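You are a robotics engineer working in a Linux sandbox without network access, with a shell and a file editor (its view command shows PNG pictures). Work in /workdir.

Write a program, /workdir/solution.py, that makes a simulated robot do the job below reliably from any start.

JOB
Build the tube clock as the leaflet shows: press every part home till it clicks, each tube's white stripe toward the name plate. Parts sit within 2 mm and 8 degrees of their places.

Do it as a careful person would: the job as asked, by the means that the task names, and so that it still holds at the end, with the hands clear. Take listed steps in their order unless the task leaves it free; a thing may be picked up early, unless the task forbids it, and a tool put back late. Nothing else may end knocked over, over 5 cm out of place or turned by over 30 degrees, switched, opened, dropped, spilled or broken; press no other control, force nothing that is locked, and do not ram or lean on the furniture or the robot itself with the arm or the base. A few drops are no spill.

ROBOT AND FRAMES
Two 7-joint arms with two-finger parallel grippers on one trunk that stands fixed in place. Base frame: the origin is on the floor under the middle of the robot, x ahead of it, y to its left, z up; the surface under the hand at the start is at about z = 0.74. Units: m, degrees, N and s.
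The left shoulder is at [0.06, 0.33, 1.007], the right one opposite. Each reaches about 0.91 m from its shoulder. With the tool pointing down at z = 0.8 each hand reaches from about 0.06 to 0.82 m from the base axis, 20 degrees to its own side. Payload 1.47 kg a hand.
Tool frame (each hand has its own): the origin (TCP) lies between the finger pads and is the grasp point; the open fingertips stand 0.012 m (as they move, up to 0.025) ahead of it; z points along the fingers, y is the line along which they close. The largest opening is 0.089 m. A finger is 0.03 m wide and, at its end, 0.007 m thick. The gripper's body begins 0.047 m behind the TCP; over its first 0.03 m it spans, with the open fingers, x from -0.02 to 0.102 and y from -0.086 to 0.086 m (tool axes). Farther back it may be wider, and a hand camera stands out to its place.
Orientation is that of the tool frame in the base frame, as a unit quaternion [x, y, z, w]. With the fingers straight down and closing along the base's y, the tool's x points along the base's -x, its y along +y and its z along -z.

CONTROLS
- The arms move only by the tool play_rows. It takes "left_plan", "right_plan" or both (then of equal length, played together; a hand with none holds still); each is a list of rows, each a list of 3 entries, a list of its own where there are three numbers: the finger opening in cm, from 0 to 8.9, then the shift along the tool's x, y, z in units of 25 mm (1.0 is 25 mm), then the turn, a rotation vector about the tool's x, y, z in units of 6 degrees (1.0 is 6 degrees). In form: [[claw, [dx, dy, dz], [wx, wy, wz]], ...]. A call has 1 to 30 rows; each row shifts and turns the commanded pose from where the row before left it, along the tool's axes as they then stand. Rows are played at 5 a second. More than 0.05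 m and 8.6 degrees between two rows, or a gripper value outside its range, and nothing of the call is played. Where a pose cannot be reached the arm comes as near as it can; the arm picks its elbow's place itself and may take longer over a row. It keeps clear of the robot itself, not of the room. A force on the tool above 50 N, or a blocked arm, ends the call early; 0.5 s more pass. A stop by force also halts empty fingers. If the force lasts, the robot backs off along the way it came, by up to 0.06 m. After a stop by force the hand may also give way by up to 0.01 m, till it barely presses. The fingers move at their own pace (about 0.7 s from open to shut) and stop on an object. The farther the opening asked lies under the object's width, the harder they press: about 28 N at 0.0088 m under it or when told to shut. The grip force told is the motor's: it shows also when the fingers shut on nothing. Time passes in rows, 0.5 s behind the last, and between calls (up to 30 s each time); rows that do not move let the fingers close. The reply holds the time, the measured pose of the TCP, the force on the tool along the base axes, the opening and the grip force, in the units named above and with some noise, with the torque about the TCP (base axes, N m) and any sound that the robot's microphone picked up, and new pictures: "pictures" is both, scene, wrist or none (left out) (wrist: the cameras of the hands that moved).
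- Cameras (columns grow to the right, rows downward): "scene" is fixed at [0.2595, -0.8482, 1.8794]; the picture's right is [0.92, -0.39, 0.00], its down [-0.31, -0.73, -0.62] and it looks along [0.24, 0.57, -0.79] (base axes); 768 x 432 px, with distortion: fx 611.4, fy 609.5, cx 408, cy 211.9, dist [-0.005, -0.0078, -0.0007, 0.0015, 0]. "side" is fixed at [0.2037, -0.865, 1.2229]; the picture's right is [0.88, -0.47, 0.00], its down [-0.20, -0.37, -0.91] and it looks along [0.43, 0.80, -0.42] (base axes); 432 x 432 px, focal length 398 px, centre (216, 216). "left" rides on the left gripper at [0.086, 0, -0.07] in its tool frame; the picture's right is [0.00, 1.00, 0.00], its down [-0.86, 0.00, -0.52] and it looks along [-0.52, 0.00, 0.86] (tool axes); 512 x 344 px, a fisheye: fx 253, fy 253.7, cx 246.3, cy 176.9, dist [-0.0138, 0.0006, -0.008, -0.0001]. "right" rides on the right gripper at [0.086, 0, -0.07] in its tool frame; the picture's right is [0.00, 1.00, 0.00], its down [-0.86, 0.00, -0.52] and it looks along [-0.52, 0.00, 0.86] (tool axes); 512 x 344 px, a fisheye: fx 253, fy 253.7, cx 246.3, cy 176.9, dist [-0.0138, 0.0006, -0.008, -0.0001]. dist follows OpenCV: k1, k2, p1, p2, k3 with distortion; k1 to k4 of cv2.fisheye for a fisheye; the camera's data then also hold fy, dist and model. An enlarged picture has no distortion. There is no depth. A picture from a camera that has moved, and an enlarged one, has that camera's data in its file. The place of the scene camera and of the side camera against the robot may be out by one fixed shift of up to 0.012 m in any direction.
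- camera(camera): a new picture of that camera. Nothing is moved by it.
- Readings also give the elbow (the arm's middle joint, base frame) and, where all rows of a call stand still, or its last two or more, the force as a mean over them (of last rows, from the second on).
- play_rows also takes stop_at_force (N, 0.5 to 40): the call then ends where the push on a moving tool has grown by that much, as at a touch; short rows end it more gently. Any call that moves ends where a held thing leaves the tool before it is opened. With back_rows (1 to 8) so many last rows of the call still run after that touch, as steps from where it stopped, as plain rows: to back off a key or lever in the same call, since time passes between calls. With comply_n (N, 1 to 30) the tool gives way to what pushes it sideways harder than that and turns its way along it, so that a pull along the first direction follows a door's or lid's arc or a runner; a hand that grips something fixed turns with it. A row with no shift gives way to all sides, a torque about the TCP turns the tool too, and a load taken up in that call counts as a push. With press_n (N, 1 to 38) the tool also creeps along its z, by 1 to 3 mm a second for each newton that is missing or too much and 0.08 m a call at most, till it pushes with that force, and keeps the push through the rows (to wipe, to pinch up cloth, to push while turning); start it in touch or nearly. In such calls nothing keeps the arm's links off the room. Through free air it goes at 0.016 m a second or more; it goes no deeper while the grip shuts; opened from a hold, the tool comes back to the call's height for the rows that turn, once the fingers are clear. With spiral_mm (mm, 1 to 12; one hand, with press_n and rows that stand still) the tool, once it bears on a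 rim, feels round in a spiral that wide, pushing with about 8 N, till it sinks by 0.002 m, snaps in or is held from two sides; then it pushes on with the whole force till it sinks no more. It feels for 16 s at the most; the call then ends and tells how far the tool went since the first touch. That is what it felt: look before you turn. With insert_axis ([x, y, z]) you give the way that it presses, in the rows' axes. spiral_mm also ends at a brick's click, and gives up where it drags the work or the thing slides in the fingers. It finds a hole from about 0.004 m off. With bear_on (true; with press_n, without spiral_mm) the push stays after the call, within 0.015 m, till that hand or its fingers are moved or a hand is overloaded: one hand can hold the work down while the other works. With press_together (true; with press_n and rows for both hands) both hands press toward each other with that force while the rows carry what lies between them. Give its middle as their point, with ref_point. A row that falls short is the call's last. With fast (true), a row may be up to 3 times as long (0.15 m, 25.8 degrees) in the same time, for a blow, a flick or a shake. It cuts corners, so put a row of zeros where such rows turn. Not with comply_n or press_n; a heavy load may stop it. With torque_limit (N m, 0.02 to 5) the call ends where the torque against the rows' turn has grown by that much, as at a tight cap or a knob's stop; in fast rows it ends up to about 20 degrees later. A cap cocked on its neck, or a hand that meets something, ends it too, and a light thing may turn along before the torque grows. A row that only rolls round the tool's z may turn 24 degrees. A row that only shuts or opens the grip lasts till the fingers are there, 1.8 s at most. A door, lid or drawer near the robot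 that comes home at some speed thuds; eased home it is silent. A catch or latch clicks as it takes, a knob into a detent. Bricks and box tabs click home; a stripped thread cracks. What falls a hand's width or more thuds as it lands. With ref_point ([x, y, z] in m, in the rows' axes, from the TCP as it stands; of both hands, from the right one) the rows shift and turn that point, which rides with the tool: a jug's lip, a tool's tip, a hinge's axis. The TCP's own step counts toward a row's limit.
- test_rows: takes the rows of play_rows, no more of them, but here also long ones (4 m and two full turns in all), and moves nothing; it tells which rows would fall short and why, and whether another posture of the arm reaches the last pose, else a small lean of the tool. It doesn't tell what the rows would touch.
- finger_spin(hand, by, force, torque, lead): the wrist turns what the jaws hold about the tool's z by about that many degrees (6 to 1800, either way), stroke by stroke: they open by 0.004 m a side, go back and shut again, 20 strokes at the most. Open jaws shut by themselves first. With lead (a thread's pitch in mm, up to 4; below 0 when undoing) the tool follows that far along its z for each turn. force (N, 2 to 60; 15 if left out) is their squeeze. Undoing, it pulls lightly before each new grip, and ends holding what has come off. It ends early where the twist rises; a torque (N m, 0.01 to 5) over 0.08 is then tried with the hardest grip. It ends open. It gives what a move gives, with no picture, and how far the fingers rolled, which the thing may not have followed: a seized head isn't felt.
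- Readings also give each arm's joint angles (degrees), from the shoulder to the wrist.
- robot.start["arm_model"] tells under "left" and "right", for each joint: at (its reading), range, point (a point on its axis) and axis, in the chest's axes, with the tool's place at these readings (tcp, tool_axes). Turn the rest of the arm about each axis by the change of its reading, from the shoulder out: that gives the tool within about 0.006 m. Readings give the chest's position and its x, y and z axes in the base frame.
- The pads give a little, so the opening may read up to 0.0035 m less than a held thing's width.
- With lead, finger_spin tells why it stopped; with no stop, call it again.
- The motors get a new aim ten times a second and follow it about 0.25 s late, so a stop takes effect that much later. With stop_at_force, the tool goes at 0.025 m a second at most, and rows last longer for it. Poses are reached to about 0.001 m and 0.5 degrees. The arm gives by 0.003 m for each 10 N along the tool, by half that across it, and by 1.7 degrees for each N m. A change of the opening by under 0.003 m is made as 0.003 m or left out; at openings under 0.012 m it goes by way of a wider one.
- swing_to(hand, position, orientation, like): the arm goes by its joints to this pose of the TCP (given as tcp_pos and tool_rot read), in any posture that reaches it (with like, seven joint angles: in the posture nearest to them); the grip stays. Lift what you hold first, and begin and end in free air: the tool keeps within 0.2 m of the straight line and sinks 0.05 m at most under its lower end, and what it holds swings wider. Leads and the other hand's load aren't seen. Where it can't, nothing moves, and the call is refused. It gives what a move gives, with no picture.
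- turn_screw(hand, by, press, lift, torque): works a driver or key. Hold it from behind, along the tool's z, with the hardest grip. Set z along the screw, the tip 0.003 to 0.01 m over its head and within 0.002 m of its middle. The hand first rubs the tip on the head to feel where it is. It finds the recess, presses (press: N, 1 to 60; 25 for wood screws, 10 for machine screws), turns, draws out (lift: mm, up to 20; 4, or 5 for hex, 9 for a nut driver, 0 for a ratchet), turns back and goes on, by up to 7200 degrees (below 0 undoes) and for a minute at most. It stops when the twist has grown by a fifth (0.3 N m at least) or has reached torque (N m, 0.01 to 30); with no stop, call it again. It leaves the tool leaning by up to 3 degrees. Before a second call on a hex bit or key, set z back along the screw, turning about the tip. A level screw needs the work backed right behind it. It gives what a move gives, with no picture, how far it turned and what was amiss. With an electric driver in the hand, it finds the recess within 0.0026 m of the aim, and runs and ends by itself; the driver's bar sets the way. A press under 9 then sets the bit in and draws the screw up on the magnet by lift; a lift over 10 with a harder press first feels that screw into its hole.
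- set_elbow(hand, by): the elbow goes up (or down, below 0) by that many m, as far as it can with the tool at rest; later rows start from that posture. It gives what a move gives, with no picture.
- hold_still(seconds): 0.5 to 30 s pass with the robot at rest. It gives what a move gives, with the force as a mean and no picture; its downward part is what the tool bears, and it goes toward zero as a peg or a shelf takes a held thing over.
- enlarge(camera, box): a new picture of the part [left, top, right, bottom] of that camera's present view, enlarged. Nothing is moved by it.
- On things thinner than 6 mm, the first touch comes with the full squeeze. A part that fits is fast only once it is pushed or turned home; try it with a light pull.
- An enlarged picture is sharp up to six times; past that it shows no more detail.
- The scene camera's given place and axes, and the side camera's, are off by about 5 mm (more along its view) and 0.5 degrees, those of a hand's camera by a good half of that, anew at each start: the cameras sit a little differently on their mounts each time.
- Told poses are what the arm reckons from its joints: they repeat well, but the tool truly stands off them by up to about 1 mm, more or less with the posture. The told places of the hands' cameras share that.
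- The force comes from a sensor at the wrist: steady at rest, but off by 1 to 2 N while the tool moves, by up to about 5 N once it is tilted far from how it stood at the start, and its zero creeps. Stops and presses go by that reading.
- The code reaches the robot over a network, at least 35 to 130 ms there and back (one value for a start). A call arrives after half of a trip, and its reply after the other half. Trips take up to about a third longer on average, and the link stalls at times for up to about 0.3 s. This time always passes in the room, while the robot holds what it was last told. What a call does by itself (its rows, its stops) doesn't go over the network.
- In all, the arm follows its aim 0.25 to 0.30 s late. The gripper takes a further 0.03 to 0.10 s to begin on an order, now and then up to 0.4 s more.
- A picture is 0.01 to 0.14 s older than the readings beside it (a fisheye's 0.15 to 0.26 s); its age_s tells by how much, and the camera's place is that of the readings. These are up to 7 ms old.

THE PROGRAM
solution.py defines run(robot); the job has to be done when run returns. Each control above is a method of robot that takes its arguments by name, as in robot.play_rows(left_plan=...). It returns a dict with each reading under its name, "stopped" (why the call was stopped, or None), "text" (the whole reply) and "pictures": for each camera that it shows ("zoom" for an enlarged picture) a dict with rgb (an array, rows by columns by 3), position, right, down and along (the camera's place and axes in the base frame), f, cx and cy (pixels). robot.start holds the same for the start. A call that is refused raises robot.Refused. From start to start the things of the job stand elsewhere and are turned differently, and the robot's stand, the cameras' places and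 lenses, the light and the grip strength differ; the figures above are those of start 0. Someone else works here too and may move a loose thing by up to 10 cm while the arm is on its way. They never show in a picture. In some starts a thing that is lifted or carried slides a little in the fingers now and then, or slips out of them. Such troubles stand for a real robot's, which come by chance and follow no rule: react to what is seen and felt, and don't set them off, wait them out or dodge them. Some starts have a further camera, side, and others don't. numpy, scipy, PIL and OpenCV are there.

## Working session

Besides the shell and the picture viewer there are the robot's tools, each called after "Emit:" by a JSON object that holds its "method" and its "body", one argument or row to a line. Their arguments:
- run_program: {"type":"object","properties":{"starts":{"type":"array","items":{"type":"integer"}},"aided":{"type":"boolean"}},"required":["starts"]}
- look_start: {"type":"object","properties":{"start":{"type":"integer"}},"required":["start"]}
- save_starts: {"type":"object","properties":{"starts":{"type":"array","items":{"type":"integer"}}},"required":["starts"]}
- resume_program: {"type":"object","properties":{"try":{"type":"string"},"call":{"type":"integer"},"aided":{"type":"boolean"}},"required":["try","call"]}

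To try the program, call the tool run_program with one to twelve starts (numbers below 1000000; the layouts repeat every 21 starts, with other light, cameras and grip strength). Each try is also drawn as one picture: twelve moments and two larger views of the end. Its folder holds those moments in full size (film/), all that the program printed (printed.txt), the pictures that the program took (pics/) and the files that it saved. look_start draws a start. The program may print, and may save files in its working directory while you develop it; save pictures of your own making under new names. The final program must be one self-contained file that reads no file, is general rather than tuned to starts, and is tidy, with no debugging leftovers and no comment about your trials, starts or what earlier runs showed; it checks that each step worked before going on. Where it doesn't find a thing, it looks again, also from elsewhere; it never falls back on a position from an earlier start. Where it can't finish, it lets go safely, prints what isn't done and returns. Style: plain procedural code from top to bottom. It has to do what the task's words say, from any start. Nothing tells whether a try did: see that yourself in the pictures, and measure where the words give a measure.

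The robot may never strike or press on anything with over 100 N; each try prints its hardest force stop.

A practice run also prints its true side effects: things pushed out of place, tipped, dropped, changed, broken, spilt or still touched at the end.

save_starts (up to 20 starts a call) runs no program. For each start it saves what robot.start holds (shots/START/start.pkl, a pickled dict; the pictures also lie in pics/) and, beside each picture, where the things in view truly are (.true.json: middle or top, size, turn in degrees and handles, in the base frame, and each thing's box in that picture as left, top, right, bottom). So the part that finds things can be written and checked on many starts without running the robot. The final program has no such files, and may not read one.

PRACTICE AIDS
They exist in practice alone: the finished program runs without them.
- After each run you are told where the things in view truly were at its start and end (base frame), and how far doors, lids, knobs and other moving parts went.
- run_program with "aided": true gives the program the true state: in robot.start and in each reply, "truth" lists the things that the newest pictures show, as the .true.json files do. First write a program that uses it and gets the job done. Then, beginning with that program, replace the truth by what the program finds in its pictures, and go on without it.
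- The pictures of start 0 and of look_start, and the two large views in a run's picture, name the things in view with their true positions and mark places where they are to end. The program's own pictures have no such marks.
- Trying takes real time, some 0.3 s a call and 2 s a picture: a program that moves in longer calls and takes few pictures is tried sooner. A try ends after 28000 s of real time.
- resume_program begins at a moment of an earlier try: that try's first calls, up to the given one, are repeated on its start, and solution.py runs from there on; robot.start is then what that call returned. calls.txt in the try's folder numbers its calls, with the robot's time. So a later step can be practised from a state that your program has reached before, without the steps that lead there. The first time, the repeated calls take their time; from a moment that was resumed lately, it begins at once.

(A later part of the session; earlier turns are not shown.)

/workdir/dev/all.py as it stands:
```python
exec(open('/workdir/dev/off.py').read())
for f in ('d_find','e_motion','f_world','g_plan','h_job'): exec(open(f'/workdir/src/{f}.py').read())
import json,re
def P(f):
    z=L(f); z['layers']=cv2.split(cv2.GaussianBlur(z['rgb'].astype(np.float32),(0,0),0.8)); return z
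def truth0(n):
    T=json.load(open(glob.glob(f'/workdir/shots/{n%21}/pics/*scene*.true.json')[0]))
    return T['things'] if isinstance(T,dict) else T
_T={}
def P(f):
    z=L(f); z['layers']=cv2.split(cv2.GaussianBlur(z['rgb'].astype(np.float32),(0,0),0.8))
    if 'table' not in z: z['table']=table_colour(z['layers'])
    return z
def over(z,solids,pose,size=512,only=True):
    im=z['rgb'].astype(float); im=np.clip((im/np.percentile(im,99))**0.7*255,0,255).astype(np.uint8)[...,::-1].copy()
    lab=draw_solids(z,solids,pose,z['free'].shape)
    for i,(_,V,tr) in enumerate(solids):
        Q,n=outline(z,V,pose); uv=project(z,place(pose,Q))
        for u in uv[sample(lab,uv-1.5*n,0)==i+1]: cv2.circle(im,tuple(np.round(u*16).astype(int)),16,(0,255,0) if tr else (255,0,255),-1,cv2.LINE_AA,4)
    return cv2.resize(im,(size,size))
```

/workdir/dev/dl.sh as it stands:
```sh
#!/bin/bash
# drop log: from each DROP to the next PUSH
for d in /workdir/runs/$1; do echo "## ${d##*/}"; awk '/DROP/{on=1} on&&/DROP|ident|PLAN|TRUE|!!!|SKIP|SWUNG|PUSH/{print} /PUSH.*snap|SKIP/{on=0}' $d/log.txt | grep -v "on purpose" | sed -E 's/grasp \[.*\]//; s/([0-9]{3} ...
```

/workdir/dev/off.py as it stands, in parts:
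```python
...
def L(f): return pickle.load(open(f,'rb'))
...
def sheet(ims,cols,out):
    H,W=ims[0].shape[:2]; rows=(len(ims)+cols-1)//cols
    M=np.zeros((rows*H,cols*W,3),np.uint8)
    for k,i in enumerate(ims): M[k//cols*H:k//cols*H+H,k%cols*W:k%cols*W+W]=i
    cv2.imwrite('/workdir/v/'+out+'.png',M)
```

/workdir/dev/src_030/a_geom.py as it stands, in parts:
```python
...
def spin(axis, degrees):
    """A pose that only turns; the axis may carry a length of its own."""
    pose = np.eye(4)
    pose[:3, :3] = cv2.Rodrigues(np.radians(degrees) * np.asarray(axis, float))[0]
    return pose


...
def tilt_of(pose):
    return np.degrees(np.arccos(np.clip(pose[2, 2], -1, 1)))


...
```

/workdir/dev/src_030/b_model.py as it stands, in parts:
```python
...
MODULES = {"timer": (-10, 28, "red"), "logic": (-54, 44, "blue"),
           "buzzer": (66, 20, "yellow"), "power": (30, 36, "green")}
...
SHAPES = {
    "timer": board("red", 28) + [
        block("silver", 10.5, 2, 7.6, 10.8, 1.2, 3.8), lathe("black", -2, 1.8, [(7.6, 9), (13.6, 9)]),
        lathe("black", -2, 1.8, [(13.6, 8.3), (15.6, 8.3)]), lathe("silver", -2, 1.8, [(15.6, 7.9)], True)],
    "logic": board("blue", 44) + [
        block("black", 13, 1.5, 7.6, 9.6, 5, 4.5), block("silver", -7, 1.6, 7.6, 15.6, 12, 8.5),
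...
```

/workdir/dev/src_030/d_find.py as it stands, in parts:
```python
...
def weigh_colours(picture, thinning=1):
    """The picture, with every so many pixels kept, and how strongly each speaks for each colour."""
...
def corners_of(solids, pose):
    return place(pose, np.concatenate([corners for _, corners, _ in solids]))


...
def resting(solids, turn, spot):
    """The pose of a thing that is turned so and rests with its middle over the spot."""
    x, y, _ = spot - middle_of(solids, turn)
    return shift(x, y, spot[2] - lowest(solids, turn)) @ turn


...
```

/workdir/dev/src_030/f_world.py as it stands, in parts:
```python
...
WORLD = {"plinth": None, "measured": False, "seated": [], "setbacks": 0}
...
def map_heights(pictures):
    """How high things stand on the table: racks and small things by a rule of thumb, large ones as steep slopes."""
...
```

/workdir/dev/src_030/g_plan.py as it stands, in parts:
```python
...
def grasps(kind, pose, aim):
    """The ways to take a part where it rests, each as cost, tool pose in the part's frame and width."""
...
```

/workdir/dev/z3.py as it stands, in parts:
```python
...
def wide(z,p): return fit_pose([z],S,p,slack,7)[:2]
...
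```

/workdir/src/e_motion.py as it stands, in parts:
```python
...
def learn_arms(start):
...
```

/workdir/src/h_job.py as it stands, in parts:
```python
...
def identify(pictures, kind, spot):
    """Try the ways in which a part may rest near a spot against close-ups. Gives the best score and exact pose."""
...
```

Emit:
{"method": "run_program", "body": {
  "starts": [3,7,12,13,71,72,73,77],
  "aided": true
}}

```text
start 3: the program ran to its end; ended at 2784 s after 1611 calls; force stops 0; side effects: none; picture: runs/032_start3/film.png
truly, at the start (base frame, m): clock plinth middle [0.464, 0.061, 0.76], turned -125.0 degrees; logic module middle [0.623, 0.422, 0.748], turned 106.0 degrees; timer module middle [0.474, 0.383, 0.748], turned 118.0 degrees; power module middle [0.443, 0.269, 0.75], turned -169.0 degrees; buzzer module middle [0.488, 0.329, 0.749], turned -84.0 degrees; smoked hood middle [0.505, -0.244, 0.753], turned 151.0 degrees; brass knob middle [0.801, 0.314, 0.748], turned -5.0 degrees; brass knob middle [0.663, -0.11, 0.748], turned 58.0 degrees; dot lamp middle [0.722, -0.016, 0.762], turned 143.0 degrees; dot lamp middle [0.6, -0.338, 0.762], turned -160.0 degrees; glow tube middle [0.673, 0.145, 0.771], turned -161.0 degrees; glow tube middle [0.735, 0.295, 0.771], turned -27.0 degrees; glow tube middle [0.59, 0.287, 0.771], turned -48.0 degrees; glow tube middle [0.65, 0.03, 0.771], turned 125.0 degrees; glow tube middle [0.656, -0.025, 0.771], turned 108.0 degrees; glow tube middle [0.77, -0.253, 0.771], turned 24.0 degrees
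truly, at the end (base frame, m): clock plinth middle [0.463, 0.062, 0.76], turned -125.0 degrees; logic module middle [0.516, 0.091, 0.772], turned -125.0 degrees; timer module middle [0.491, 0.055, 0.772], turned -124.0 degrees; power module middle [0.468, 0.022, 0.773], turned -125.0 degrees; buzzer module middle [0.447, -0.007, 0.772], turned -126.0 degrees; smoked hood middle [0.485, 0.047, 0.777], turned 55.0 degrees; brass knob middle [0.424, -0.042, 0.777], turned -112.0 degrees; brass knob middle [0.546, 0.136, 0.777], turned -106.0 degrees; dot lamp middle [0.466, 0.112, 0.786], turned -56.0 degrees; dot lamp middle [0.6, -0.338, 0.762], turned -160.0 degrees; glow tube middle [0.499, 0.16, 0.795], turned -125.0 degrees; glow tube middle [0.735, 0.295, 0.771], turned -27.0 degrees; glow tube middle [0.59, 0.287, 0.771], turned -48.0 degrees; glow tube middle [0.65, 0.03, 0.771], turned 125.0 degrees; glow tube middle [0.656, -0.025, 0.771], turned 108.0 degrees; glow tube middle [0.77, -0.253, 0.771], turned 24.0 degrees
Setback: dropped on purpose
Setback: there is no way to take the timer
Setback: there is no way to take the timer
Setback: dropped on purpose
Setback: dropped on purpose
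Setback: dropped on purpose
Setback: dropped on purpose
Setback: the fingers did not get the hood
Setback: the fingers met something at the hood
Setback: the hood did not click in
Setback: dropped on purpose
Setback: no knob is where it was seen
Setback: dropped on purpose
Setback: dropped on purpose
Setback: dropped on purpose
The clock is built.

start 7: the program ran to its end; ended at 3157 s after 1885 calls; force stops 0; side effects: clock knob2 on the floor; picture: runs/032_start7/film.png
truly, at the start (base frame, m): clock plinth middle [0.46, -0.014, 0.76], turned 15.0 degrees; logic module middle [0.462, 0.22, 0.748], turned 63.0 degrees; timer module middle [0.783, 0.263, 0.748], turned -90.0 degrees; power module middle [0.43, -0.14, 0.75], turned 141.0 degrees; buzzer module middle [0.607, 0.33, 0.749], turned 46.0 degrees; smoked hood middle [0.708, -0.528, 0.753], turned -16.0 degrees; brass knob middle [0.791, 0.124, 0.748], turned 94.0 degrees; brass knob middle [0.762, 0.043, 0.748], turned 110.0 degrees; dot lamp middle [0.47, 0.287, 0.762], turned -165.0 degrees; dot lamp middle [0.675, -0.215, 0.762], turned 52.0 degrees; glow tube middle [0.525, 0.164, 0.771], turned -65.0 degrees; glow tube middle [0.691, -0.018, 0.771], turned 61.0 degrees; glow tube middle [0.779, 0.347, 0.771], turned 65.0 degrees; glow tube middle [0.475, -0.236, 0.771], turned 94.0 degrees; glow tube middle [0.597, -0.166, 0.771], turned 32.0 degrees; glow tube middle [0.554, -0.413, 0.771], turned 13.0 degrees
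truly, at the end (base frame, m): clock plinth middle [0.46, -0.013, 0.76], turned 15.0 degrees; logic module middle [0.4, -0.003, 0.772], turned 16.0 degrees; timer module middle [0.443, 0.009, 0.772], turned 16.0 degrees; power module middle [0.482, 0.019, 0.773], turned 15.0 degrees; buzzer module middle [0.516, 0.029, 0.772], turned 15.0 degrees; smoked hood middle [0.453, 0.012, 0.777], turned -165.0 degrees; brass knob middle [0.557, 0.04, 0.777], turned 138.0 degrees; dot lamp middle [0.469, -0.019, 0.769], turned 115.0 degrees; dot lamp middle [0.675, -0.215, 0.762], turned 52.0 degrees; glow tube middle [0.525, 0.164, 0.771], turned -65.0 degrees; glow tube middle [0.691, -0.018, 0.771], turned 61.0 degrees; glow tube middle [0.369, -0.066, 0.795], turned 16.0 degrees; glow tube middle [0.475, -0.236, 0.771], turned 94.0 degrees; glow tube middle [0.597, -0.166, 0.771], turned 32.0 degrees; glow tube middle [0.554, -0.413, 0.771], turned 13.0 degrees
Setback: dropped on purpose
Setback: dropped on purpose
Setback: dropped on purpose
Setback: dropped on purpose
Setback: dropped on purpose
Setback: dropped on purpose
Setback: no knob is where it was seen
Setback: no knob is where it was seen
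Setback: no knob is where it was seen
Setback: no knob is where it was seen
Setback: the knob slipped
Setback: dropped on purpose
Setback: dropped on purpose
Setback: no lamp is where it was seen
Setback: no lamp is where it was seen
Setback: no lamp is where it was seen
Setback: dropped on purpose
Setback: the tube did not come within reach
The clock is built.

start 12: the program ran to its end; ended at 3228 s after 1856 calls; force stops 0; side effects: none; picture: runs/032_start12/film.png
truly, at the start (base frame, m): clock plinth middle [0.53, -0.056, 0.76], turned -85.0 degrees; logic module middle [0.739, -0.067, 0.748], turned -45.0 degrees; timer module middle [0.585, 0.328, 0.748], turned -174.0 degrees; power module middle [0.418, 0.126, 0.75], turned -154.0 degrees; buzzer module middle [0.558, 0.279, 0.749], turned 160.0 degrees; smoked hood middle [0.506, -0.411, 0.753], turned 170.0 degrees; brass knob middle [0.56, -0.316, 0.748], turned -178.0 degrees; brass knob middle [0.732, 0.116, 0.748], turned 116.0 degrees; dot lamp middle [0.553, 0.423, 0.762], turned 133.0 degrees; dot lamp middle [0.439, -0.306, 0.762], turned 44.0 degrees; glow tube middle [0.863, 0.34, 0.771], turned -134.0 degrees; glow tube middle [0.509, 0.163, 0.771], turned 77.0 degrees; glow tube middle [0.827, 0.199, 0.771], turned 118.0 degrees; glow tube middle [0.749, -0.393, 0.771], turned -29.0 degrees; glow tube middle [0.674, 0.042, 0.771], turned 75.0 degrees; glow tube middle [0.659, -0.436, 0.771], turned 123.0 degrees
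truly, at the end (base frame, m): clock plinth middle [0.529, -0.057, 0.76], turned -85.0 degrees; logic module middle [0.55, -0.001, 0.772], turned -85.0 degrees; timer module middle [0.554, -0.045, 0.772], turned -85.0 degrees; power module middle [0.558, -0.085, 0.773], turned -85.0 degrees; buzzer module middle [0.561, -0.121, 0.772], turned -85.0 degrees; smoked hood middle [0.555, -0.055, 0.777], turned -85.0 degrees; brass knob middle [0.56, -0.316, 0.748], turned -178.0 degrees; brass knob middle [0.564, -0.162, 0.777], turned -126.0 degrees; dot lamp middle [0.499, -0.016, 0.786], turned -163.0 degrees; dot lamp middle [0.439, -0.306, 0.762], turned 44.0 degrees; glow tube middle [0.863, 0.34, 0.771], turned -134.0 degrees; glow tube middle [0.472, 0.169, 0.75], turned 78.0 degrees; glow tube middle [0.494, 0.041, 0.795], turned -85.0 degrees; glow tube middle [0.749, -0.393, 0.771], turned -29.0 degrees; glow tube middle [0.674, 0.042, 0.771], turned 75.0 degrees; glow tube middle [0.659, -0.436, 0.771], turned 123.0 degrees
Setback: dropped on purpose
Setback: the fingers did not get the timer
Setback: dropped on purpose
Setback: dropped on purpose
Setback: dropped on purpose
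Setback: the power slipped
Setback: dropped on purpose
Setback: the fingers met something at the hood
Setback: the hood did not click in
Setback: dropped on purpose
Setback: the fingers did not get the knob
Setback: the fingers did not get the knob
Setback: the fingers did not get the knob
Setback: no knob is where it was seen
Setback: dropped on purpose
Setback: dropped on purpose
Setback: dropped on purpose
The clock is built.

start 13: the program ran to its end; ended at 3029 s after 1789 calls; force stops 0; side effects: none; picture: runs/032_start13/film.png
truly, at the start (base frame, m): clock plinth middle [0.448, 0.057, 0.76], turned -61.0 degrees; logic module middle [0.477, 0.373, 0.748], turned 68.0 degrees; timer module middle [0.511, 0.524, 0.748], turned 7.0 degrees; power module middle [0.746, 0.419, 0.75], turned -27.0 degrees; buzzer module middle [0.732, 0.142, 0.749], turned -10.0 degrees; smoked hood middle [0.583, -0.205, 0.753], turned -79.0 degrees; brass knob middle [0.751, -0.259, 0.748], turned -160.0 degrees; brass knob middle [0.455, 0.238, 0.748], turned 168.0 degrees; dot lamp middle [0.747, 0.184, 0.762], turned -128.0 degrees; dot lamp middle [0.462, -0.266, 0.762], turned 106.0 degrees; glow tube middle [0.633, 0.193, 0.771], turned -82.0 degrees; glow tube middle [0.638, 0.498, 0.771], turned -72.0 degrees; glow tube middle [0.684, 0.162, 0.771], turned 36.0 degrees; glow tube middle [0.76, -0.051, 0.771], turned -34.0 degrees; glow tube middle [0.592, 0.186, 0.771], turned -4.0 degrees; glow tube middle [0.516, -0.118, 0.771], turned 59.0 degrees
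truly, at the end (base frame, m): clock plinth middle [0.441, 0.055, 0.76], turned -58.0 degrees; logic module middle [0.434, 0.115, 0.772], turned -58.0 degrees; timer module middle [0.457, 0.077, 0.772], turned -57.0 degrees; power module middle [0.478, 0.043, 0.773], turned -58.0 degrees; buzzer module middle [0.498, 0.013, 0.773], turned -57.0 degrees; smoked hood middle [0.322, 0.173, 0.76], turned -161.0 degrees; brass knob middle [0.52, -0.023, 0.777], turned 112.0 degrees; brass knob middle [0.405, 0.16, 0.777], turned 86.0 degrees; dot lamp middle [0.395, 0.077, 0.786], turned -170.0 degrees; dot lamp middle [0.462, -0.266, 0.762], turned 106.0 degrees; glow tube middle [0.364, 0.126, 0.795], turned -59.0 degrees; glow tube middle [0.638, 0.498, 0.771], turned -72.0 degrees; glow tube middle [0.684, 0.162, 0.771], turned 36.0 degrees; glow tube middle [0.76, -0.051, 0.771], turned -34.0 degrees; glow tube middle [0.592, 0.186, 0.771], turned -4.0 degrees; glow tube middle [0.516, -0.118, 0.771], turned 59.0 degrees
Setback: dropped on purpose
Setback: dropped on purpose
Setback: dropped on purpose
Setback: the fingers did not get the buzzer
Setback: the fingers did not get the buzzer
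Setback: the buzzer slipped
Setback: dropped on purpose
Setback: the power slipped
Setback: dropped on purpose
Setback: the fingers met something at the hood
Setback: the fingers met something at the hood
Setback: the fingers did not get the hood
Setback: dropped on purpose
Setback: no knob is where it was seen
Setback: dropped on purpose
Setback: dropped on purpose
Setback: dropped on purpose
The clock is built.

start 71: the program ran to its end; ended at 3698 s after 2180 calls; force stops 0; side effects: none; picture: runs/032_start71/film.png
truly, at the start (base frame, m): clock plinth middle [0.624, 0.019, 0.76], turned -90.0 degrees; logic module middle [0.742, 0.296, 0.748], turned 32.0 degrees; timer module middle [0.662, 0.523, 0.748], turned -53.0 degrees; power module middle [0.443, 0.027, 0.75], turned 141.0 degrees; buzzer module middle [0.525, 0.372, 0.749], turned -140.0 degrees; smoked hood middle [0.533, -0.379, 0.753], turned -146.0 degrees; brass knob middle [0.537, 0.217, 0.748], turned 169.0 degrees; brass knob middle [0.722, 0.137, 0.748], turned -81.0 degrees; dot lamp middle [0.702, 0.179, 0.762], turned 28.0 degrees; dot lamp middle [0.427, -0.226, 0.762], turned -144.0 degrees; glow tube middle [0.747, -0.073, 0.771], turned 115.0 degrees; glow tube middle [0.596, 0.213, 0.771], turned -150.0 degrees; glow tube middle [0.744, 0.418, 0.771], turned -78.0 degrees; glow tube middle [0.844, -0.254, 0.771], turned 124.0 degrees; glow tube middle [0.503, -0.102, 0.771], turned 101.0 degrees; glow tube middle [0.621, -0.17, 0.771], turned 3.0 degrees
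truly, at the end (base frame, m): clock plinth middle [0.623, 0.019, 0.76], turned -90.0 degrees; logic module middle [0.649, 0.073, 0.772], turned -90.0 degrees; timer module middle [0.649, 0.03, 0.772], turned -89.0 degrees; power module middle [0.649, -0.01, 0.773], turned -90.0 degrees; buzzer module middle [0.612, 0.105, 0.772], turned -25.0 degrees; smoked hood middle [0.649, 0.02, 0.777], turned -90.0 degrees; brass knob middle [0.65, -0.088, 0.777], turned 85.0 degrees; brass knob middle [0.649, 0.128, 0.777], turned 59.0 degrees; dot lamp middle [0.596, 0.062, 0.786], turned 16.0 degrees; dot lamp middle [0.427, -0.226, 0.762], turned -144.0 degrees; glow tube middle [0.596, 0.12, 0.795], turned -92.0 degrees; glow tube middle [0.588, 0.255, 0.75], turned -168.0 degrees; glow tube middle [0.744, 0.418, 0.771], turned -78.0 degrees; glow tube middle [0.844, -0.254, 0.771], turned 124.0 degrees; glow tube middle [0.503, -0.102, 0.771], turned 101.0 degrees; glow tube middle [0.621, -0.17, 0.771], turned 3.0 degrees
Setback: the left arm was held up: it fell short
Setback: dropped on purpose
Setback: no logic is where it was seen
Setback: dropped on purpose
Setback: no buzzer is where it was seen
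Setback: no buzzer is where it was seen
Setback: no buzzer is where it was seen
Setback: dropped on purpose
Setback: the fingers did not get the hood
Setback: dropped on purpose
Setback: the hood did not click in
Setback: dropped on purpose
Setback: no knob is where it was seen
Setback: dropped on purpose
Setback: dropped on purpose
Setback: dropped on purpose
The clock is built.

start 72: the program ran to its end; ended at 2931 s after 1693 calls; force stops 0; side effects: none; picture: runs/032_start72/film.png
truly, at the start (base frame, m): clock plinth middle [0.517, 0.03, 0.76], turned 157.0 degrees; logic module middle [0.64, 0.455, 0.748], turned -3.0 degrees; timer module middle [0.714, 0.514, 0.748], turned -159.0 degrees; power module middle [0.506, 0.176, 0.75], turned 13.0 degrees; buzzer module middle [0.579, 0.472, 0.749], turned 11.0 degrees; smoked hood middle [0.456, -0.188, 0.753], turned 1.0 degrees; brass knob middle [0.695, 0.135, 0.748], turned -56.0 degrees; brass knob middle [0.794, -0.243, 0.748], turned -126.0 degrees; dot lamp middle [0.674, 0.238, 0.762], turned 21.0 degrees; dot lamp middle [0.727, -0.001, 0.762], turned -179.0 degrees; glow tube middle [0.55, 0.559, 0.771], turned -175.0 degrees; glow tube middle [0.626, 0.34, 0.771], turned 102.0 degrees; glow tube middle [0.609, 0.214, 0.771], turned 48.0 degrees; glow tube middle [0.77, -0.036, 0.771], turned 164.0 degrees; glow tube middle [0.569, -0.112, 0.771], turned 127.0 degrees; glow tube middle [0.654, -0.242, 0.771], turned 10.0 degrees
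truly, at the end (base frame, m): clock plinth middle [0.518, 0.033, 0.76], turned 156.0 degrees; logic module middle [0.556, -0.013, 0.772], turned 156.0 degrees; timer module middle [0.516, 0.005, 0.772], turned 156.0 degrees; power module middle [0.479, 0.021, 0.773], turned 156.0 degrees; buzzer module middle [0.447, 0.036, 0.772], turned 156.0 degrees; smoked hood middle [0.507, 0.009, 0.777], turned 156.0 degrees; brass knob middle [0.605, -0.035, 0.777], turned 112.0 degrees; brass knob middle [0.408, 0.053, 0.777], turned -44.0 degrees; dot lamp middle [0.568, 0.04, 0.786], turned -84.0 degrees; dot lamp middle [0.727, -0.001, 0.762], turned -179.0 degrees; glow tube middle [0.55, 0.559, 0.771], turned -175.0 degrees; glow tube middle [0.626, 0.34, 0.771], turned 102.0 degrees; glow tube middle [0.621, 0.016, 0.795], turned 156.0 degrees; glow tube middle [0.77, -0.036, 0.771], turned 164.0 degrees; glow tube middle [0.569, -0.112, 0.771], turned 127.0 degrees; glow tube middle [0.654, -0.242, 0.771], turned 10.0 degrees
Setback: dropped on purpose
Setback: dropped on purpose
Setback: dropped on purpose
Setback: dropped on purpose
Setback: dropped on purpose
Setback: the fingers did not get the hood
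Setback: the fingers met something at the hood
Setback: the hood did not click in
Setback: dropped on purpose
Setback: no knob is where it was seen
Setback: dropped on purpose
Setback: dropped on purpose
Setback: the fingers did not get the lamp
Setback: dropped on purpose
The clock is built.

start 73: the program ran to its end; ended at 3719 s after 2172 calls; force stops 0; side effects: none; picture: runs/032_start73/film.png
truly, at the start (base frame, m): clock plinth middle [0.47, -0.061, 0.76], turned -170.0 degrees; logic module middle [0.598, 0.084, 0.748], turned 1.0 degrees; timer module middle [0.738, 0.11, 0.748], turned -50.0 degrees; power module middle [0.451, 0.123, 0.75], turned -110.0 degrees; buzzer module middle [0.614, 0.382, 0.749], turned -139.0 degrees; smoked hood middle [0.438, -0.35, 0.753], turned -84.0 degrees; brass knob middle [0.842, 0.152, 0.748], turned 149.0 degrees; brass knob middle [0.579, -0.182, 0.748], turned -44.0 degrees; dot lamp middle [0.744, 0.181, 0.762], turned 60.0 degrees; dot lamp middle [0.515, -0.308, 0.762], turned 38.0 degrees; glow tube middle [0.691, 0.028, 0.771], turned 15.0 degrees; glow tube middle [0.49, 0.327, 0.771], turned -40.0 degrees; glow tube middle [0.618, 0.151, 0.771], turned 76.0 degrees; glow tube middle [0.653, -0.071, 0.771], turned 87.0 degrees; glow tube middle [0.588, -0.396, 0.771], turned -126.0 degrees; glow tube middle [0.52, -0.269, 0.771], turned 26.0 degrees
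truly, at the end (base frame, m): clock plinth middle [0.47, -0.06, 0.76], turned -171.0 degrees; logic module middle [0.527, -0.077, 0.772], turned -171.0 degrees; timer module middle [0.484, -0.084, 0.772], turned -171.0 degrees; power module middle [0.444, -0.091, 0.773], turned -170.0 degrees; buzzer module middle [0.409, -0.097, 0.772], turned -170.0 degrees; smoked hood middle [0.46, -0.514, 0.753], turned -180.0 degrees; brass knob middle [0.367, -0.104, 0.777], turned -147.0 degrees; brass knob middle [0.58, -0.068, 0.777], turned 126.0 degrees; dot lamp middle [0.466, -0.09, 0.775], turned -167.0 degrees; dot lamp middle [0.515, -0.308, 0.762], turned 38.0 degrees; glow tube middle [0.691, 0.028, 0.771], turned 15.0 degrees; glow tube middle [0.49, 0.327, 0.771], turned -40.0 degrees; glow tube middle [0.618, 0.151, 0.771], turned 76.0 degrees; glow tube middle [0.565, -0.017, 0.795], turned -170.0 degrees; glow tube middle [0.512, -0.434, 0.75], turned 117.0 degrees; glow tube middle [0.52, -0.269, 0.771], turned 26.0 degrees
Setback: dropped on purpose
Setback: dropped on purpose
Setback: the fingers did not get the logic
Setback: the logic slipped
Setback: the logic has moved
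Setback: dropped on purpose
Setback: dropped on purpose
Setback: no power is where it was seen
Setback: dropped on purpose
Setback: the fingers met something at the hood
Setback: the hood did not click in
Setback: a pose is out of reach
Setback: the hood slipped
Setback: the hood slipped
Setback: dropped on purpose
Setback: no knob is where it was seen
Setback: dropped on purpose
Setback: dropped on purpose
Setback: no lamp is where it was seen
Setback: no lamp is where it was seen
Setback: there is no way to take the lamp
Setback: dropped on purpose
Setback: the tube slipped
The clock is built.

start 77: the program ran to its end; ended at 3773 s after 2235 calls; force stops 0; side effects: none; picture: runs/032_start77/film.png
truly, at the start (base frame, m): clock plinth middle [0.458, -0.03, 0.76], turned 177.0 degrees; logic module middle [0.566, 0.361, 0.748], turned 164.0 degrees; timer module middle [0.804, 0.257, 0.748], turned -97.0 degrees; power module middle [0.531, 0.118, 0.75], turned -168.0 degrees; buzzer module middle [0.571, 0.275, 0.749], turned 174.0 degrees; smoked hood middle [0.553, -0.253, 0.753], turned -92.0 degrees; brass knob middle [0.644, 0.034, 0.748], turned 5.0 degrees; brass knob middle [0.465, -0.347, 0.748], turned 131.0 degrees; dot lamp middle [0.621, 0.388, 0.762], turned -50.0 degrees; dot lamp middle [0.775, -0.099, 0.762], turned -135.0 degrees; glow tube middle [0.67, 0.367, 0.771], turned 31.0 degrees; glow tube middle [0.741, 0.166, 0.771], turned 148.0 degrees; glow tube middle [0.618, 0.076, 0.771], turned -80.0 degrees; glow tube middle [0.727, -0.411, 0.771], turned -19.0 degrees; glow tube middle [0.553, -0.409, 0.771], turned 98.0 degrees; glow tube middle [0.385, -0.192, 0.771], turned -13.0 degrees
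truly, at the end (base frame, m): clock plinth middle [0.457, -0.031, 0.76], turned 176.0 degrees; logic module middle [0.509, -0.06, 0.772], turned 176.0 degrees; timer module middle [0.465, -0.058, 0.772], turned 176.0 degrees; power module middle [0.425, -0.055, 0.773], turned 176.0 degrees; buzzer module middle [0.418, 0.114, 0.749], turned 108.0 degrees; smoked hood middle [0.455, -0.057, 0.777], turned -4.0 degrees; brass knob middle [0.563, -0.064, 0.777], turned 71.0 degrees; brass knob middle [0.347, -0.05, 0.777], turned 87.0 degrees; dot lamp middle [0.502, -0.007, 0.786], turned 3.0 degrees; dot lamp middle [0.775, -0.099, 0.762], turned -135.0 degrees; glow tube middle [0.559, -0.011, 0.795], turned 175.0 degrees; glow tube middle [0.741, 0.166, 0.771], turned 148.0 degrees; glow tube middle [0.618, 0.076, 0.771], turned -80.0 degrees; glow tube middle [0.727, -0.411, 0.771], turned -19.0 degrees; glow tube middle [0.553, -0.409, 0.771], turned 98.0 degrees; glow tube middle [0.385, -0.192, 0.771], turned -13.0 degrees
Setback: dropped on purpose
Setback: dropped on purpose
Setback: the fingers met something at the logic
Setback: the fingers met something at the logic
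Setback: the fingers met something at the logic
Setback: dropped on purpose
Setback: the buzzer did not come within reach
Setback: the buzzer did not come within reach
Setback: the buzzer did not come within reach
Setback: dropped on purpose
Setback: dropped on purpose
Setback: dropped on purpose
Setback: no knob is where it was seen
Setback: dropped on purpose
Setback: dropped on purpose
Setback: dropped on purpose
The clock is built.
```

```bash
cd /workdir; grep -c DROP runs/032*/log.txt | tr '\n' ' '; grep SKIP runs/032*/log.txt | cut -c1-80;  dev/dl.sh '032_start*' | grep "SKIP\|^##\|no knob" | cut -c1-1500
```

```text
runs/032_start12/log.txt:9 runs/032_start13/log.txt:9 runs/032_start3/log.txt:9 runs/032_start7/log.txt:9 runs/032_start71/log.txt:8 runs/032_start72/log.txt:9 runs/032_start73/log.txt:9 runs/032_start77/log.txt:9 runs/032_start12/log.txt:2390.9 SKIP ('knob', np.float64(-0.108))
runs/032_start13/log.txt:2130.5 SKIP ('hood', np.float64(0.0))
runs/032_start7/log.txt:1854.6 SKIP ('knob', np.float64(-0.108))
runs/032_start7/log.txt:2702.3 SKIP ('lamp', np.float64(-0.043))
runs/032_start71/log.txt:1717.9 SKIP ('buzzer', np.float64(0.066))
runs/032_start73/log.txt:2246.9 SKIP ('hood', np.float64(0.0))
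runs/032_start73/log.txt:3293.4 SKIP ('lamp', np.float64(-0.043))
runs/032_start77/log.txt:2655.0 SKIP ('buzzer', np.float64(0.066))
## 032_start12
DROP knob plinth [ 0.52 -0.03] (0.560,-0.316 z0 t0 y-178) (0.522,-0.057 z21 t90 y-89);i0.45 #204 [524 -61.61 774 ] y-49 t90;i0.89 #205 [514 -55.34 782] y-12 t118;P right s7 w22 hand over [0.57 0.22] t0;!!!!! ('the fingers did not get the knob');i1.15 #215 [533 -55.78 774 ] y172 t90;i1.06 #216 [532 -58.82 774 ] y-16 t90;P right s20 w25 as it lies [ 0.39 -0.16] t90;!!!!! ('the fingers did not get the knob');i0.93 #226 [528 -52.17 763 ] y-6 t0;i0.89 #227 [517 -51.97 779] y-2 t110;P left s0 w22 as it lies [0.56 0.23] t110;!!!!! ('the fingers did not get the knob');i1.09 #237 [534 -54.77 774 ] y-173 t90;i0.50 #238 [519 -55.25 774 ] y173 t90;P left s20 w24 as it lies [ 0.39 -0.14] t90;!!!!! ('the fingers did not get the knob');SKIP ('knob', np.float64(-0.108))
## 032_start13
DROP hood plinth [0.36 0.14] (0.372,0.169 z0 t26 y-172);i0.96 #180 [366 179 740 ] y14 t0;i1.35 #181 [369 177 786] y9 t146;P right s36 w40 hand over [0.47 0.4 ] t0;!!!!! ('the fingers met something at the hood');i0.86 #197 [364 153 740 ] y3 t0;i1.44 #198 [370 172 784] y-170 t159;P right s24 w40 hand over [0.47 0.39] t0;!!!!! ('the fingers met something at the hood');i-0.27 #208 [391 163 763 ] y153 t0;i1.12 #209 [367 204 761] y19 t81;P right s10 w26 hand over [0.46 0.4 ] t0;!!!!! ('the fingers did not get the hood');TRUE (0.323,0.172 z0 t90 y-160);i1.37 #227 [332 189 760 ] y20 t90;i1.36 #228 [329 162 765] y-160 t84;P right s6 w26 hand over [0.46 0.4 ] t0;!!!!! ('the hood does not show in the fingers');SKIP ('hood', np.float64(0.0))
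## 032_start3
## 032_start7
DROP knob plinth [ 0.38 -0.03] (0.791,0.124 z0 t0 y94) (-0.105,0.108 z-743 t90 y96);i-1.65 #153 [ 577 -147 740 ] y2 t0;i-0.97 #154 [778 346 755 ] y174 t180;i-0.96 #155 [694 -19.64 740 ] y-3 t0;i-1.02 #156 [ 551 -412 740 ] y-2 t0;i-0.97 #157 [522 165 755 ] y160 t180;i-0.96 #158 [ 470 -237 740 ] y-11 t0;!!!!! ('no knob is where it was seen');i-0.94 #167 [782 350 755 ] y-53 t180;i-1.04 #168 [ 597 -168 755 ] y-82 t180;i-1.03 #169 [ 475 -240 740 ] y-7 t0;i-0.98 #170 [692 -15.16 740 ] y1 t0;i-1.07 #171 [ 553 -415 755 ] y-85 t180;i-0.98 #172 [523 162 755 ] y-135 t180;!!!!! ('no knob is where it was seen');i-1.47 #181 [ 480 -235 740 ] y5 t0;i-0.98 #182 [ 599 -166 755 ] y-134 t180;i-0.91 #183 [779 346 755 ] y-71 t180;i-1.45 #184 [694 -16.84 755 ] y19 t180;i-1.01 #185 [ 556 -413 755 ] y-65 t180;i-1.00 #186 [525 162 740 ] y-0 t0;!!!!! ('no knob is where it was seen');i-1.03 #195 [779 350 740 ] y-10 t0;i-1.43 #196 [692 -13.07 740 ] y8 t0;i-0.93 #197 [ 476 -233 755 ] y61 t180;i-0.97 #198 [ 555 -410 740 ] y-4 t0;i-0.96 #199 [528 167 740 ] y-8 t0;i-1.46 #200 [ 598 -161 740 ] y4 t0;!!!!! ('no knob is where it was seen');SKIP ('knob', np.float64(-0.108))
DROP lamp plinth [ 0.48 -0.01] (0.469,-0.019 z22 t89 y116);i0.07 #254 [487 -9.55 769] y29 t90;i0.23 #255 [487 -8.77 769] y-150 t92;i-0.66 #256 [663 264 748] y158 t45;i-0.73 #257 [ 664 -317 749] y156 t45;i-0.42 #258 [663 168 748] y174 t45;i-0.53 #259 [ 663 -370 748] y174 t45;!!!!! ('no lamp is where it was seen');i0.14 #268 [469 -20.54 772] y-25 t45;i0.01 #269 [442 -44.02 807] y49 t38;i-0.84 #270 [ 677 -339 748] y-89 t45;i-0.68 #271 [673 245 748] y-100 t45;i-0.85 #272 [ 679 -382 749] y-84 t45;i-0.72 #273 [ 662 -291 748] y-129 t45;!!!!! ('no lamp is where it was seen');i0.34 #282 [486 -8.25 769] y29 t90;i0.29 #283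 [487 -9.37 767] y27 t88;i-0.33 #284 [682 164 748] y-37 t45;i-0.40 #285 [664 139 792] y76 t33;i-0.41 #286 [ 680 -378 748] y-39 t45;i-0.33 #287 [ 684 -283 748] y-11 t45;i-0.41 #288 [ 674 -312 789] y97 t38;i-0.46 #289 [ 683 -330 748] y-26 t45;!!!!! ('no lamp is where it was seen');i0.32 #298 [486 -9.8 769] y-153 t90;i0.27 #299 [486 -9.66 768] y29 t86;i-0.33 #300 [ 682 -324 748] y34 t45;i-0.60 #301 [ 686 -328 773] y158 t33;i-0.39 #302 [680 176 748] y39 t45;i-0.47 #303 [698 153 791] y155 t33;i-0.31 #304 [ 683 -366 748 ] y33 t45;i-0.53 #305 [ 694 -374 787] y164 t39;i-0.36 #306 [679 221 748] y44 t45;i-0.47 #307 [697 198 788] y158 t32;!!!!! ('no lamp is where it was seen');SKIP ('lamp', np.float64(-0.043))
## 032_start71
DROP buzzer plinth [0.61 0.05] (0.615,0.111 z19 t44 y163);i0.07 #111 [544 215 752 ] y-14 t105;i0.09 #112 [541 219 759] y-41 t156;i-0.05 #113 [721 144 752] y-71 t105;i0.12 #114 [718 138 757] y80 t155;i0.09 #115 [455 17.44 755] y60 t110;i-0.14 #116 [450 20.74 759] y-50 t162;i0.02 #117 [ 660 -312 757 ] y0 t180;i-0.05 #118 [ 669 -319 759] y152 t155;i-0.17 #119 [614 111 763 ] y161 t0;i-0.60 #120 [616 112 767] y-177 t100;i-0.06 #121 [595 205 754] y-31 t110;i-0.03 #122 [592 206 756] y-73 t113;!!!!! ('no buzzer is where it was seen');i-0.25 #131 [538 224 752] y71 t105;i0.05 #132 [536 219 758] y35 t159;i-0.28 #133 [727 142 752] y-119 t105;i0.15 #134 [691 136 789] y40 t126;i-0.19 #135 [446 26.15 755] y160 t110;i-0.16 #136 [448 22.33 758] y-50 t174;i-1.48 #137 [ 843 -254 740 ] y-68 t0;i0.52 #138 [ 664 -315 757] y71 t180;i0.15 #139 [ 661 -324 758] y65 t164;i-0.26 #140 [616 110 763 ] y-158 t0;i-0.04 #141 [610 113 767] y153 t43;!!!!! ('no buzzer is where it was seen');i0.10 #150 [725 135 757] y-60 t180;i0.17 #151 [717 133 759] y103 t157;i0.02 #152 [531 222 752] y-33 t105;i0.15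 #153 [533 213 757] y108 t157;i0.14 #154 [439 24.44 755] y-128 t110;i-0.08 #155 [449 21.86 758 ] y-46 t168;i-0.28 #156 [620 107 763 ] y165 t0;i-0.10 #157 [610 113 767] y168 t44;i-0.46 #158 [ 659 -325 757] y-33 t180;i-0.06 #159 [749 -80.04 751] y-86 t105;i-0.03 #160 [754 -70.69 756] y91 t120;!!!!! ('no buzzer is where it was seen');i0.13 #175 [530 212 752 ] y-154 t105;i0.19 #176 [535 212 757] y-175 t157;i0.05 #177 [714
## 032_start72
## 032_start73
DROP hood rack [ 0.67 -0.34] (0.646,-0.324 z0 t10 y-134);i1.11 #176 [ 639 -318 740 ] y51 t0;i1.07 #177 [ 641 -321 780] y-133 t161;P right s18 w40 hand over [0.46 0.13] t0;!!!!! ('the fingers met something at the hood');i1.27 #187 [ 646 -330 766 ] y45 t180;i1.39 #188 [ 640 -324 780] y46 t164;P right s16 w40 hand over [0.46 0.14] t0;P over gap 42.2;TRUE (0.458,0.142 z0 t180 y180);i0.79 #193 [458 142 740 ] y-0 t0;i1.02 #194 [458 142 740 ] y-0 t0;P right s0 w40 seat;PUSH hood r 8:18.4 w9:18.2 w9:18.1 2:18.4;!!!!! ('the hood did not click in');TRUE;i0.86 #208 [456 141 740 ] y-0 t0;i1.21 #209 [456 140 740 ] y-0 t0;P left s5 w40 hand over [ 0.46 -0.52] t0;P over gap 39.9;SWUNG hood;TRUE (0.454,-0.517 z0 t0 y180);i1.01 #214 [ 453 -515 740 ] y1 t0;i1.09 #215 [ 453 -515 740 ] y0 t0;P right s10 w40 seat;!!!!! ('a pose is out of reach');!!!!! in clear_hands ('the hood slipped');!!!!! in clear_hands ('the hood slipped');i1.57 #226 [ 452 -516 740 ] y1 t0;i1.38 #227 [ 451 -516 740 ] y1 t0;P right s0 w40 upright [ 0.46 -0.51] t0;TRUE (0.460,-0.515 z0 t0 y-180);i1.62 #231 [ 459 -513 740 ] y0 t0;i1.33 #232 [ 459 -513 740 ] y0 t0;P right s10 w40 seat;!!!!! ('a pose is out of reach');SKIP ('hood', np.float64(0.0))
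DROP lamp plinth [ 0.47 -0.1 ] (0.466,-0.090 z26 t96 y-166);i-0.05 #313 [454 -55.2 772] y150 t45;i0.02 #314 [449 -72.37 748 ] y175 t30;i-0.60 #315 [ 663 -329 749] y-158 t45;i-0.55 #316 [664 222 748] y170 t45;i-0.65 #317 [663 268 749] y161 t45;i-0.68 #318 [ 664 -243 748] y-152 t45;!!!!! ('no lamp is where it was seen');i-1.34 #327 [844 556 740 ] y5 t0;i-0.20 #328 [ 526 -254 745] y51 t90;i0.04 #329 [ 508 -272 776] y9 t146;i-0.08 #330 [707 29.53 745] y2 t90;i0.10 #331 [687 35.35 780] y-57 t162;i-0.29 #332 [635 -64.86 745] y172 t90;i-0.06 #333 [649 -60.06 775] y-70 t144;i-0.19 #334 [625 159 740 ] y-5 t0;i0.04 #335 [625 161 776] y-127 t147;!!!!! ('no lamp is where it was seen');i0.03 #344 [462 -56.87 772] y56 t45;i0.34 #345 [456 -50.41 757] y106 t56;!!!!! ('there is no way to take the lamp');i-1.04 #354 [800 554 748] y-173 t45;i0.20 #355 [424 -75.98 795] y-22 t90;i0.26 #356 [460 -49.27 756] y96 t57;i-0.36 #357 [682 264 748] y27 t45;i-0.55 #358 [691 254 783] y165 t34;i-0.36 #359 [683 42.13 745] y101 t90;i0.01 #360 [682 32.16 779] y-14 t158;i-0.40 #361 [675 228 748] y53 t45;i-0.46 #362 [695 206 782] y147 t33;!!!!! ('no lamp is where it was seen');SKIP ('lamp', np.float64(-0.043))
## 032_start77
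DROP buzzer plinth [ 0.41 -0. ] (0.388,0.005 z23 t136 y2);i0.08 #110 [386 9.69 781] y-61 t105;i0.69 #111 [387 11.71 783] y3 t137;P right s0 w21 as it lies [0.4 0.11] t137;TRUE (0.400,0.117 z-6 t127 y123);i0.31 #115 [396 111 753] y127 t110;i0.98 #116 [393 113 754] y124 t126;P right s0 w20 as it lies [0.39 0.11] t126;TRUE (0.400,0.117 z-6 t127 y123);i0.33 #120 [394 114 751] y-164 t105;i0.92 #121 [393 113 754] y119 t126;P left s0 w21 as it lies [0.41 0.11] t126;TRUE (0.400,0.116 z-6 t127 y-124);i0.86 #125 [406 111 753] y-126 t110;i1.14 #126 [405 113 754] y-124 t129;P right s0 w22 as it lies [0.4 0.11] t129;TRUE (0.407,0.116 z-6 t127 y120);i0.22 #130 [405 108 752] y-142 t105;i0.96 #131 [399 113 754] y119 t126;P right s0 w21 as it lies [0.4 0.11] t126;TRUE (0.401,0.116 z-6 t127 y150);i0.09 #135 [407 109 751] y123 t105;i0.92 #136 [396 111 754] y149 t127;P right s0 w21 as it lies [0.4 0.11] t127;TRUE (0.401,0.116 z-6 t127 y150);i0.26 #140 [400 116 757] y-5 t180;i0.94 #141 [396 111 754] y151 t127;!!!!! ('the buzzer did not come within reach');i0.73 #150 [399 113 753] y151 t110;i0.99 #151 [396 110 754] y146 t127;P left s0 w23 as it lies [0.41 0.11] t127;TRUE (0.401,0.116 z-6 t127 y-122);i0.13 #155 [410 120 751] y-166 t105;i0.93 #156 [406 113 754] y-125 t127;P right s0 w24 as it lies [0.4 0.11] t127;TRUE (0.407,0.117 z-6 t127 y137);i0.80 #160 [404 115 752] y138 t110;i1.01 #161 [402 112 754] y137 t128;P right s0 w21 as it lies [0.4 0.11] t128;TRUE (0.402,0.117 z-6 t127 y137);i0.76 #165 
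```

```bash
cd /workdir; for d in runs/02[89]_start* runs/030_start*; do awk -v d=${d#runs/} '/picked/{p=$1} /  stop /{s=$0} /ident/{if(want){print "     next ident:",$4,$5,$6,$7,$8,$9,$10,$11,$12; want=0}; last=$5" "$6} /slipped|slid too far/{printf "%s %.0fs after pick from %s: %s\n", d,$1-p,last,$0; want=1}' $d/log.txt; done | sed 's/  */ /g; s/!!!!! Setback//' | paste - - | cut -c1-200
```

```text
028_start14 19s after pick from [565.66 360.36: 251.7 ('the logic has slid too far in the fingers to be pressed')	 next ident: #38 [566.46 361.38 740. ] yaw 163 tilt 0
028_start24 52s after pick from [ 663.74: 413.0 ('the knob slipped')	 next ident: #56 [ 670.18 -115.08 740. ] yaw -7 tilt
028_start44 54s after pick from [ 484.85: 411.0 ('the hood slipped')	 next ident: #54 [ 486.01 -425.21 740. ] yaw 16 tilt
028_start52 56s after pick from [ 579.16: 492.9 ('the knob slipped')	 next ident: #60 [ 575.79 -179.27 740. ] yaw -1 tilt
029_start43 39s after pick from [733.1 319.8: 170.7 ('the timer has slid too far in the fingers to be pressed')	 next ident: #31 [731.99 321.31 740. ] yaw 171 tilt 0
029_start45 125s after pick from [473.8 382.76: 125.2 ('the timer slipped')	 next ident: #26 [472.64 382.31 740. ] yaw 127 tilt 0
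029_start54 2s after pick from [558.24 279.38: 247.8 ('the buzzer slipped')	 next ident: #36 [731.59 121.67 752. ] yaw -80 tilt 105
029_start54 51s after pick from [ 558.54: 696.2 ('the knob slipped')	 next ident: #78 [ 552.6 -318.78 740. ] yaw -4 tilt
029_start60 13s after pick from [545.68 350.92: 188.8 ('the logic has slid too far in the fingers to be pressed')	 next ident: #34 [545.62 351.01 740. ] yaw 14 tilt 0
030_start59 5s after pick from [435.14 317.75: 237.4 ('the logic slipped')	 next ident: #35 [511.39 220.07 740. ] yaw 51 tilt 0
030_start59 19s after pick from [511.29 220.16: 360.9 ('the logic has slid too far in the fingers to be pressed')	 next ident: #56 [511.79 220.57 740. ] yaw 51 tilt 0
030_start61 57s after pick from [444.2 90.29: 287.6 ('the power slipped')	 next ident: #41 [444.42 90.61 740. ] yaw -110 tilt 0
```

```bash
cd /workdir; cat > dev/z8.py <<'E'
exec(open('/workdir/dev/all.py').read())
d='/workdir/runs/032_start77'
learn_arms(pickle.load(open('/workdir/shots/14/start.pkl','rb')))
z=L(glob.glob(d+'/116_*')[0]); WORLD.update(plinth=z['plinth'],seated=z['seated'],setbacks=1)
ws=[f for f in sorted(glob.glob(d+'/*wide.pkl')) if int(f.split('/')[-1][:3])<116][-8:]
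map_heights([weigh_colours(P(f)) for f in ws]); WORLD['finds']={}
pics=[P(glob.glob(d+'/%d_*'%n)[0]) for n in (115,116)]
s,pose=identify(pics,'buzzer',np.array([0.4,0.115,0.74])); print(s,pose)
sheet([over(p,SHAPES['buzzer'],pose) for p in pics],2,'a')
for aim in 'upright','hand over':
    g=grasps('buzzer',pose,aim); print(aim,len(g),[(round(c),round(180-tilt_of(pose@G)),w) for c,G,w in g[:8]])
for t in (127*X,-127*X,121*X,-121*X,-110*X,110*X,105*Y):
    p=resting(SHAPES['buzzer'],spin(t,1),np.array([0.5,0.3,0.74]))
    print(t,[(aim,len(grasps('buzzer',p,aim))) for aim in ('upright','hand over')])
E
python3 dev/z8.py
```

```text
0.6888929741113811 [[ 0.51 -0.54  0.67  0.4 ]
 [-0.85 -0.2   0.49  0.11]
 [-0.13 -0.82 -0.56  0.76]
 [ 0.    0.    0.    1.  ]]
upright 0 []
hand over 0 []
[127.   0.   0.] [('upright', 0), ('hand over', 0)]
[-127.   -0.   -0.] [('upright', 2), ('hand over', 0)]
[121.   0.   0.] [('upright', 2), ('hand over', 0)]
[-121.   -0.   -0.] [('upright', 6), ('hand over', 0)]
[-110.   -0.   -0.] [('upright', 12), ('hand over', 0)]
[110.   0.   0.] [('upright', 8), ('hand over', 0)]
[  0. 105.   0.] [('upright', 10), ('hand over', 2)]
```

View /workdir/v/a.png

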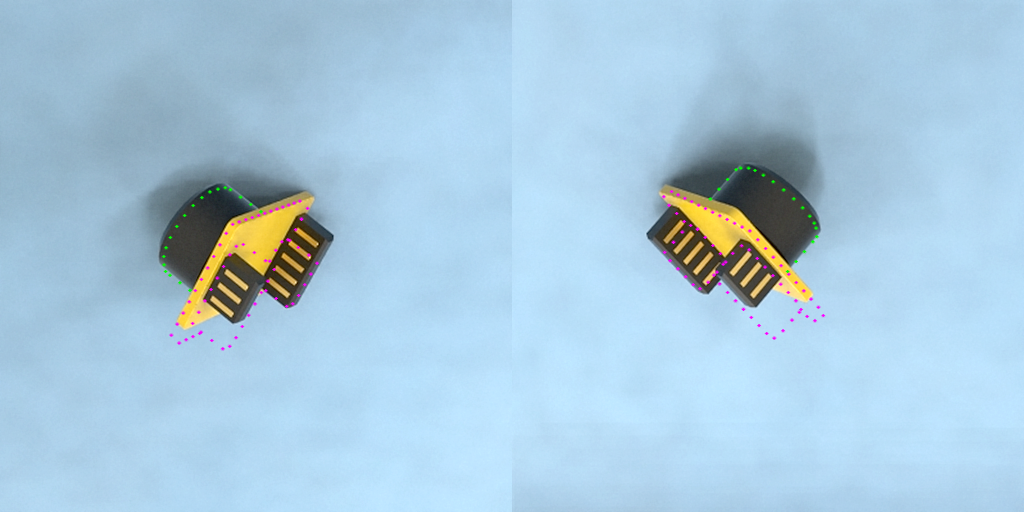

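```bash
cd /workdir; cat > dev/z9.py <<'E'
exec(open('/workdir/dev/all.py').read())
for kind in MODULES:
    c=corners_of(SHAPES[kind],np.eye(4)); h=ConvexHull(c); A={}
    for e,s in zip(h.equations,h.simplices):
        a=np.linalg.norm(np.cross(c[s[1]]-c[s[0]],c[s[2]]-c[s[0]]))/2*1e6; k=tuple(np.round(e[:3],2)+0); A[k]=A.get(k,0)+a
    print(kind)
    for k,a in sorted(A.items(),key=lambda e:-e[1]):
        if a>35:
            r=Rotation.align_vectors([-Z],[k])[0].as_rotvec(degrees=True); print('   ',np.round(r),round(a))
E
python3 dev/z9.py; grep -h "DROP\|TRUE" runs/02[3-7]*/log.txt runs/032*/log.txt | grep -v "knob\|lamp\|tube\|hood" | grep -o "\(DROP [a-z]*\|TRUE\).*z\(0\|-[0-9]*\) t[0-9]*" | sed 's/\[.*\]//; s/([-0-9.,]*//; s/plinth\|rack\|table\|low//' | awk '{print $2,$NF}' | sort | uniq -c
```

```text
timer
    [0. 0. 0.] 399
    [  0. 180.   0.] 215
    [78.  0.  0.] 153
    [-78.   0.   0.] 135
    [122.   0.   0.] 132
    [   0. -115.    0.] 101
    [  0. -63.   0.] 86
    [ 0. 63.  0.] 86
    [-97.   0.   0.] 85
    [-8. 44.  0.] 78
    [ -8. -44.   0.] 78
    [  0. 126.   0.] 60
    [90.  0.  0.] 45
    [-90.   0.   0.] 45
    [ 0. 90.  0.] 37
    [  0. -90.   0.] 37
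logic
    [0. 0. 0.] 729
    [  0. 180.   0.] 408
    [120.   0.   0.] 314
    [-100.    0.    0.] 276
    [78.  0.  0.] 251
    [-78.   0.   0.] 233
    [  0. 155.   0.] 186
    [   0. -110.    0.] 171
    [  0. -63.   0.] 86
    [ 0. 63.  0.] 86
    [ -8. -44.   0.] 78
    [-8. 44.  0.] 78
    [  0. 153.   0.] 72
    [90.  0.  0.] 70
    [-90.   0.   0.] 70
    [  4. 155.   0.] 70
    [ -7. 155.   0.] 49
    [ 0. 90.  0.] 37
    [  0. -90.   0.] 37
buzzer
    [0. 0. 0.] 234
    [  0. 180.   0.] 162
    [  0. 103.   0.] 105
    [   0. -103.    0.] 105
    [122.   0.   0.] 105
    [78.  0.  0.] 104
    [-100.    0.    0.] 90
    [  0. -63.   0.] 86
    [ 0. 63.  0.] 86
    [-78.   0.   0.] 86
    [-8. 44.  0.] 78
    [ -8. -44.   0.] 78
    [ 0. 90.  0.] 37
    [  0. -90.   0.] 37
power
    [0. 0. 0.] 564
    [113.   0.   0.] 247
    [-99.   0.   0.] 229
    [   0. -109.    0.] 219
    [78.  0.  0.] 202
    [-78.   0.   0.] 184
    [  0. 179.   0.] 173
    [  0. 109.   0.] 130
    [  0. 180.   0.] 93
    [   0. -176.    0.] 91
    [  0. -63.   0.] 86
    [ 0. 63.  0.] 86
    [124.  58.   0.] 81
    [ -8. -44.   0.] 78
    [-8. 44.  0.] 78
    [-116.   44.    0.] 66
    [90.  0.  0.] 58
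    [-90.   0.   0.] 58
    [  0. -90.   0.] 37
    [ 0. 90.  0.] 37
    116 after t0
      1 after t100
      2 after t103
      2 after t115
      1 after t122
     24 after t127
     30 after t180
      1 after t44
      2 after t89
      5 after t90
      7 after t91
     14 after t92
      2 buzzer t0
      5 buzzer t103
      2 buzzer t127
      5 buzzer t180
      1 logic t100
      1 logic t16
     12 logic t180
      3 power t0
      3 power t115
      7 power t177
      2 power t98
      7 timer t0
      1 timer t125
     10 timer t180
```

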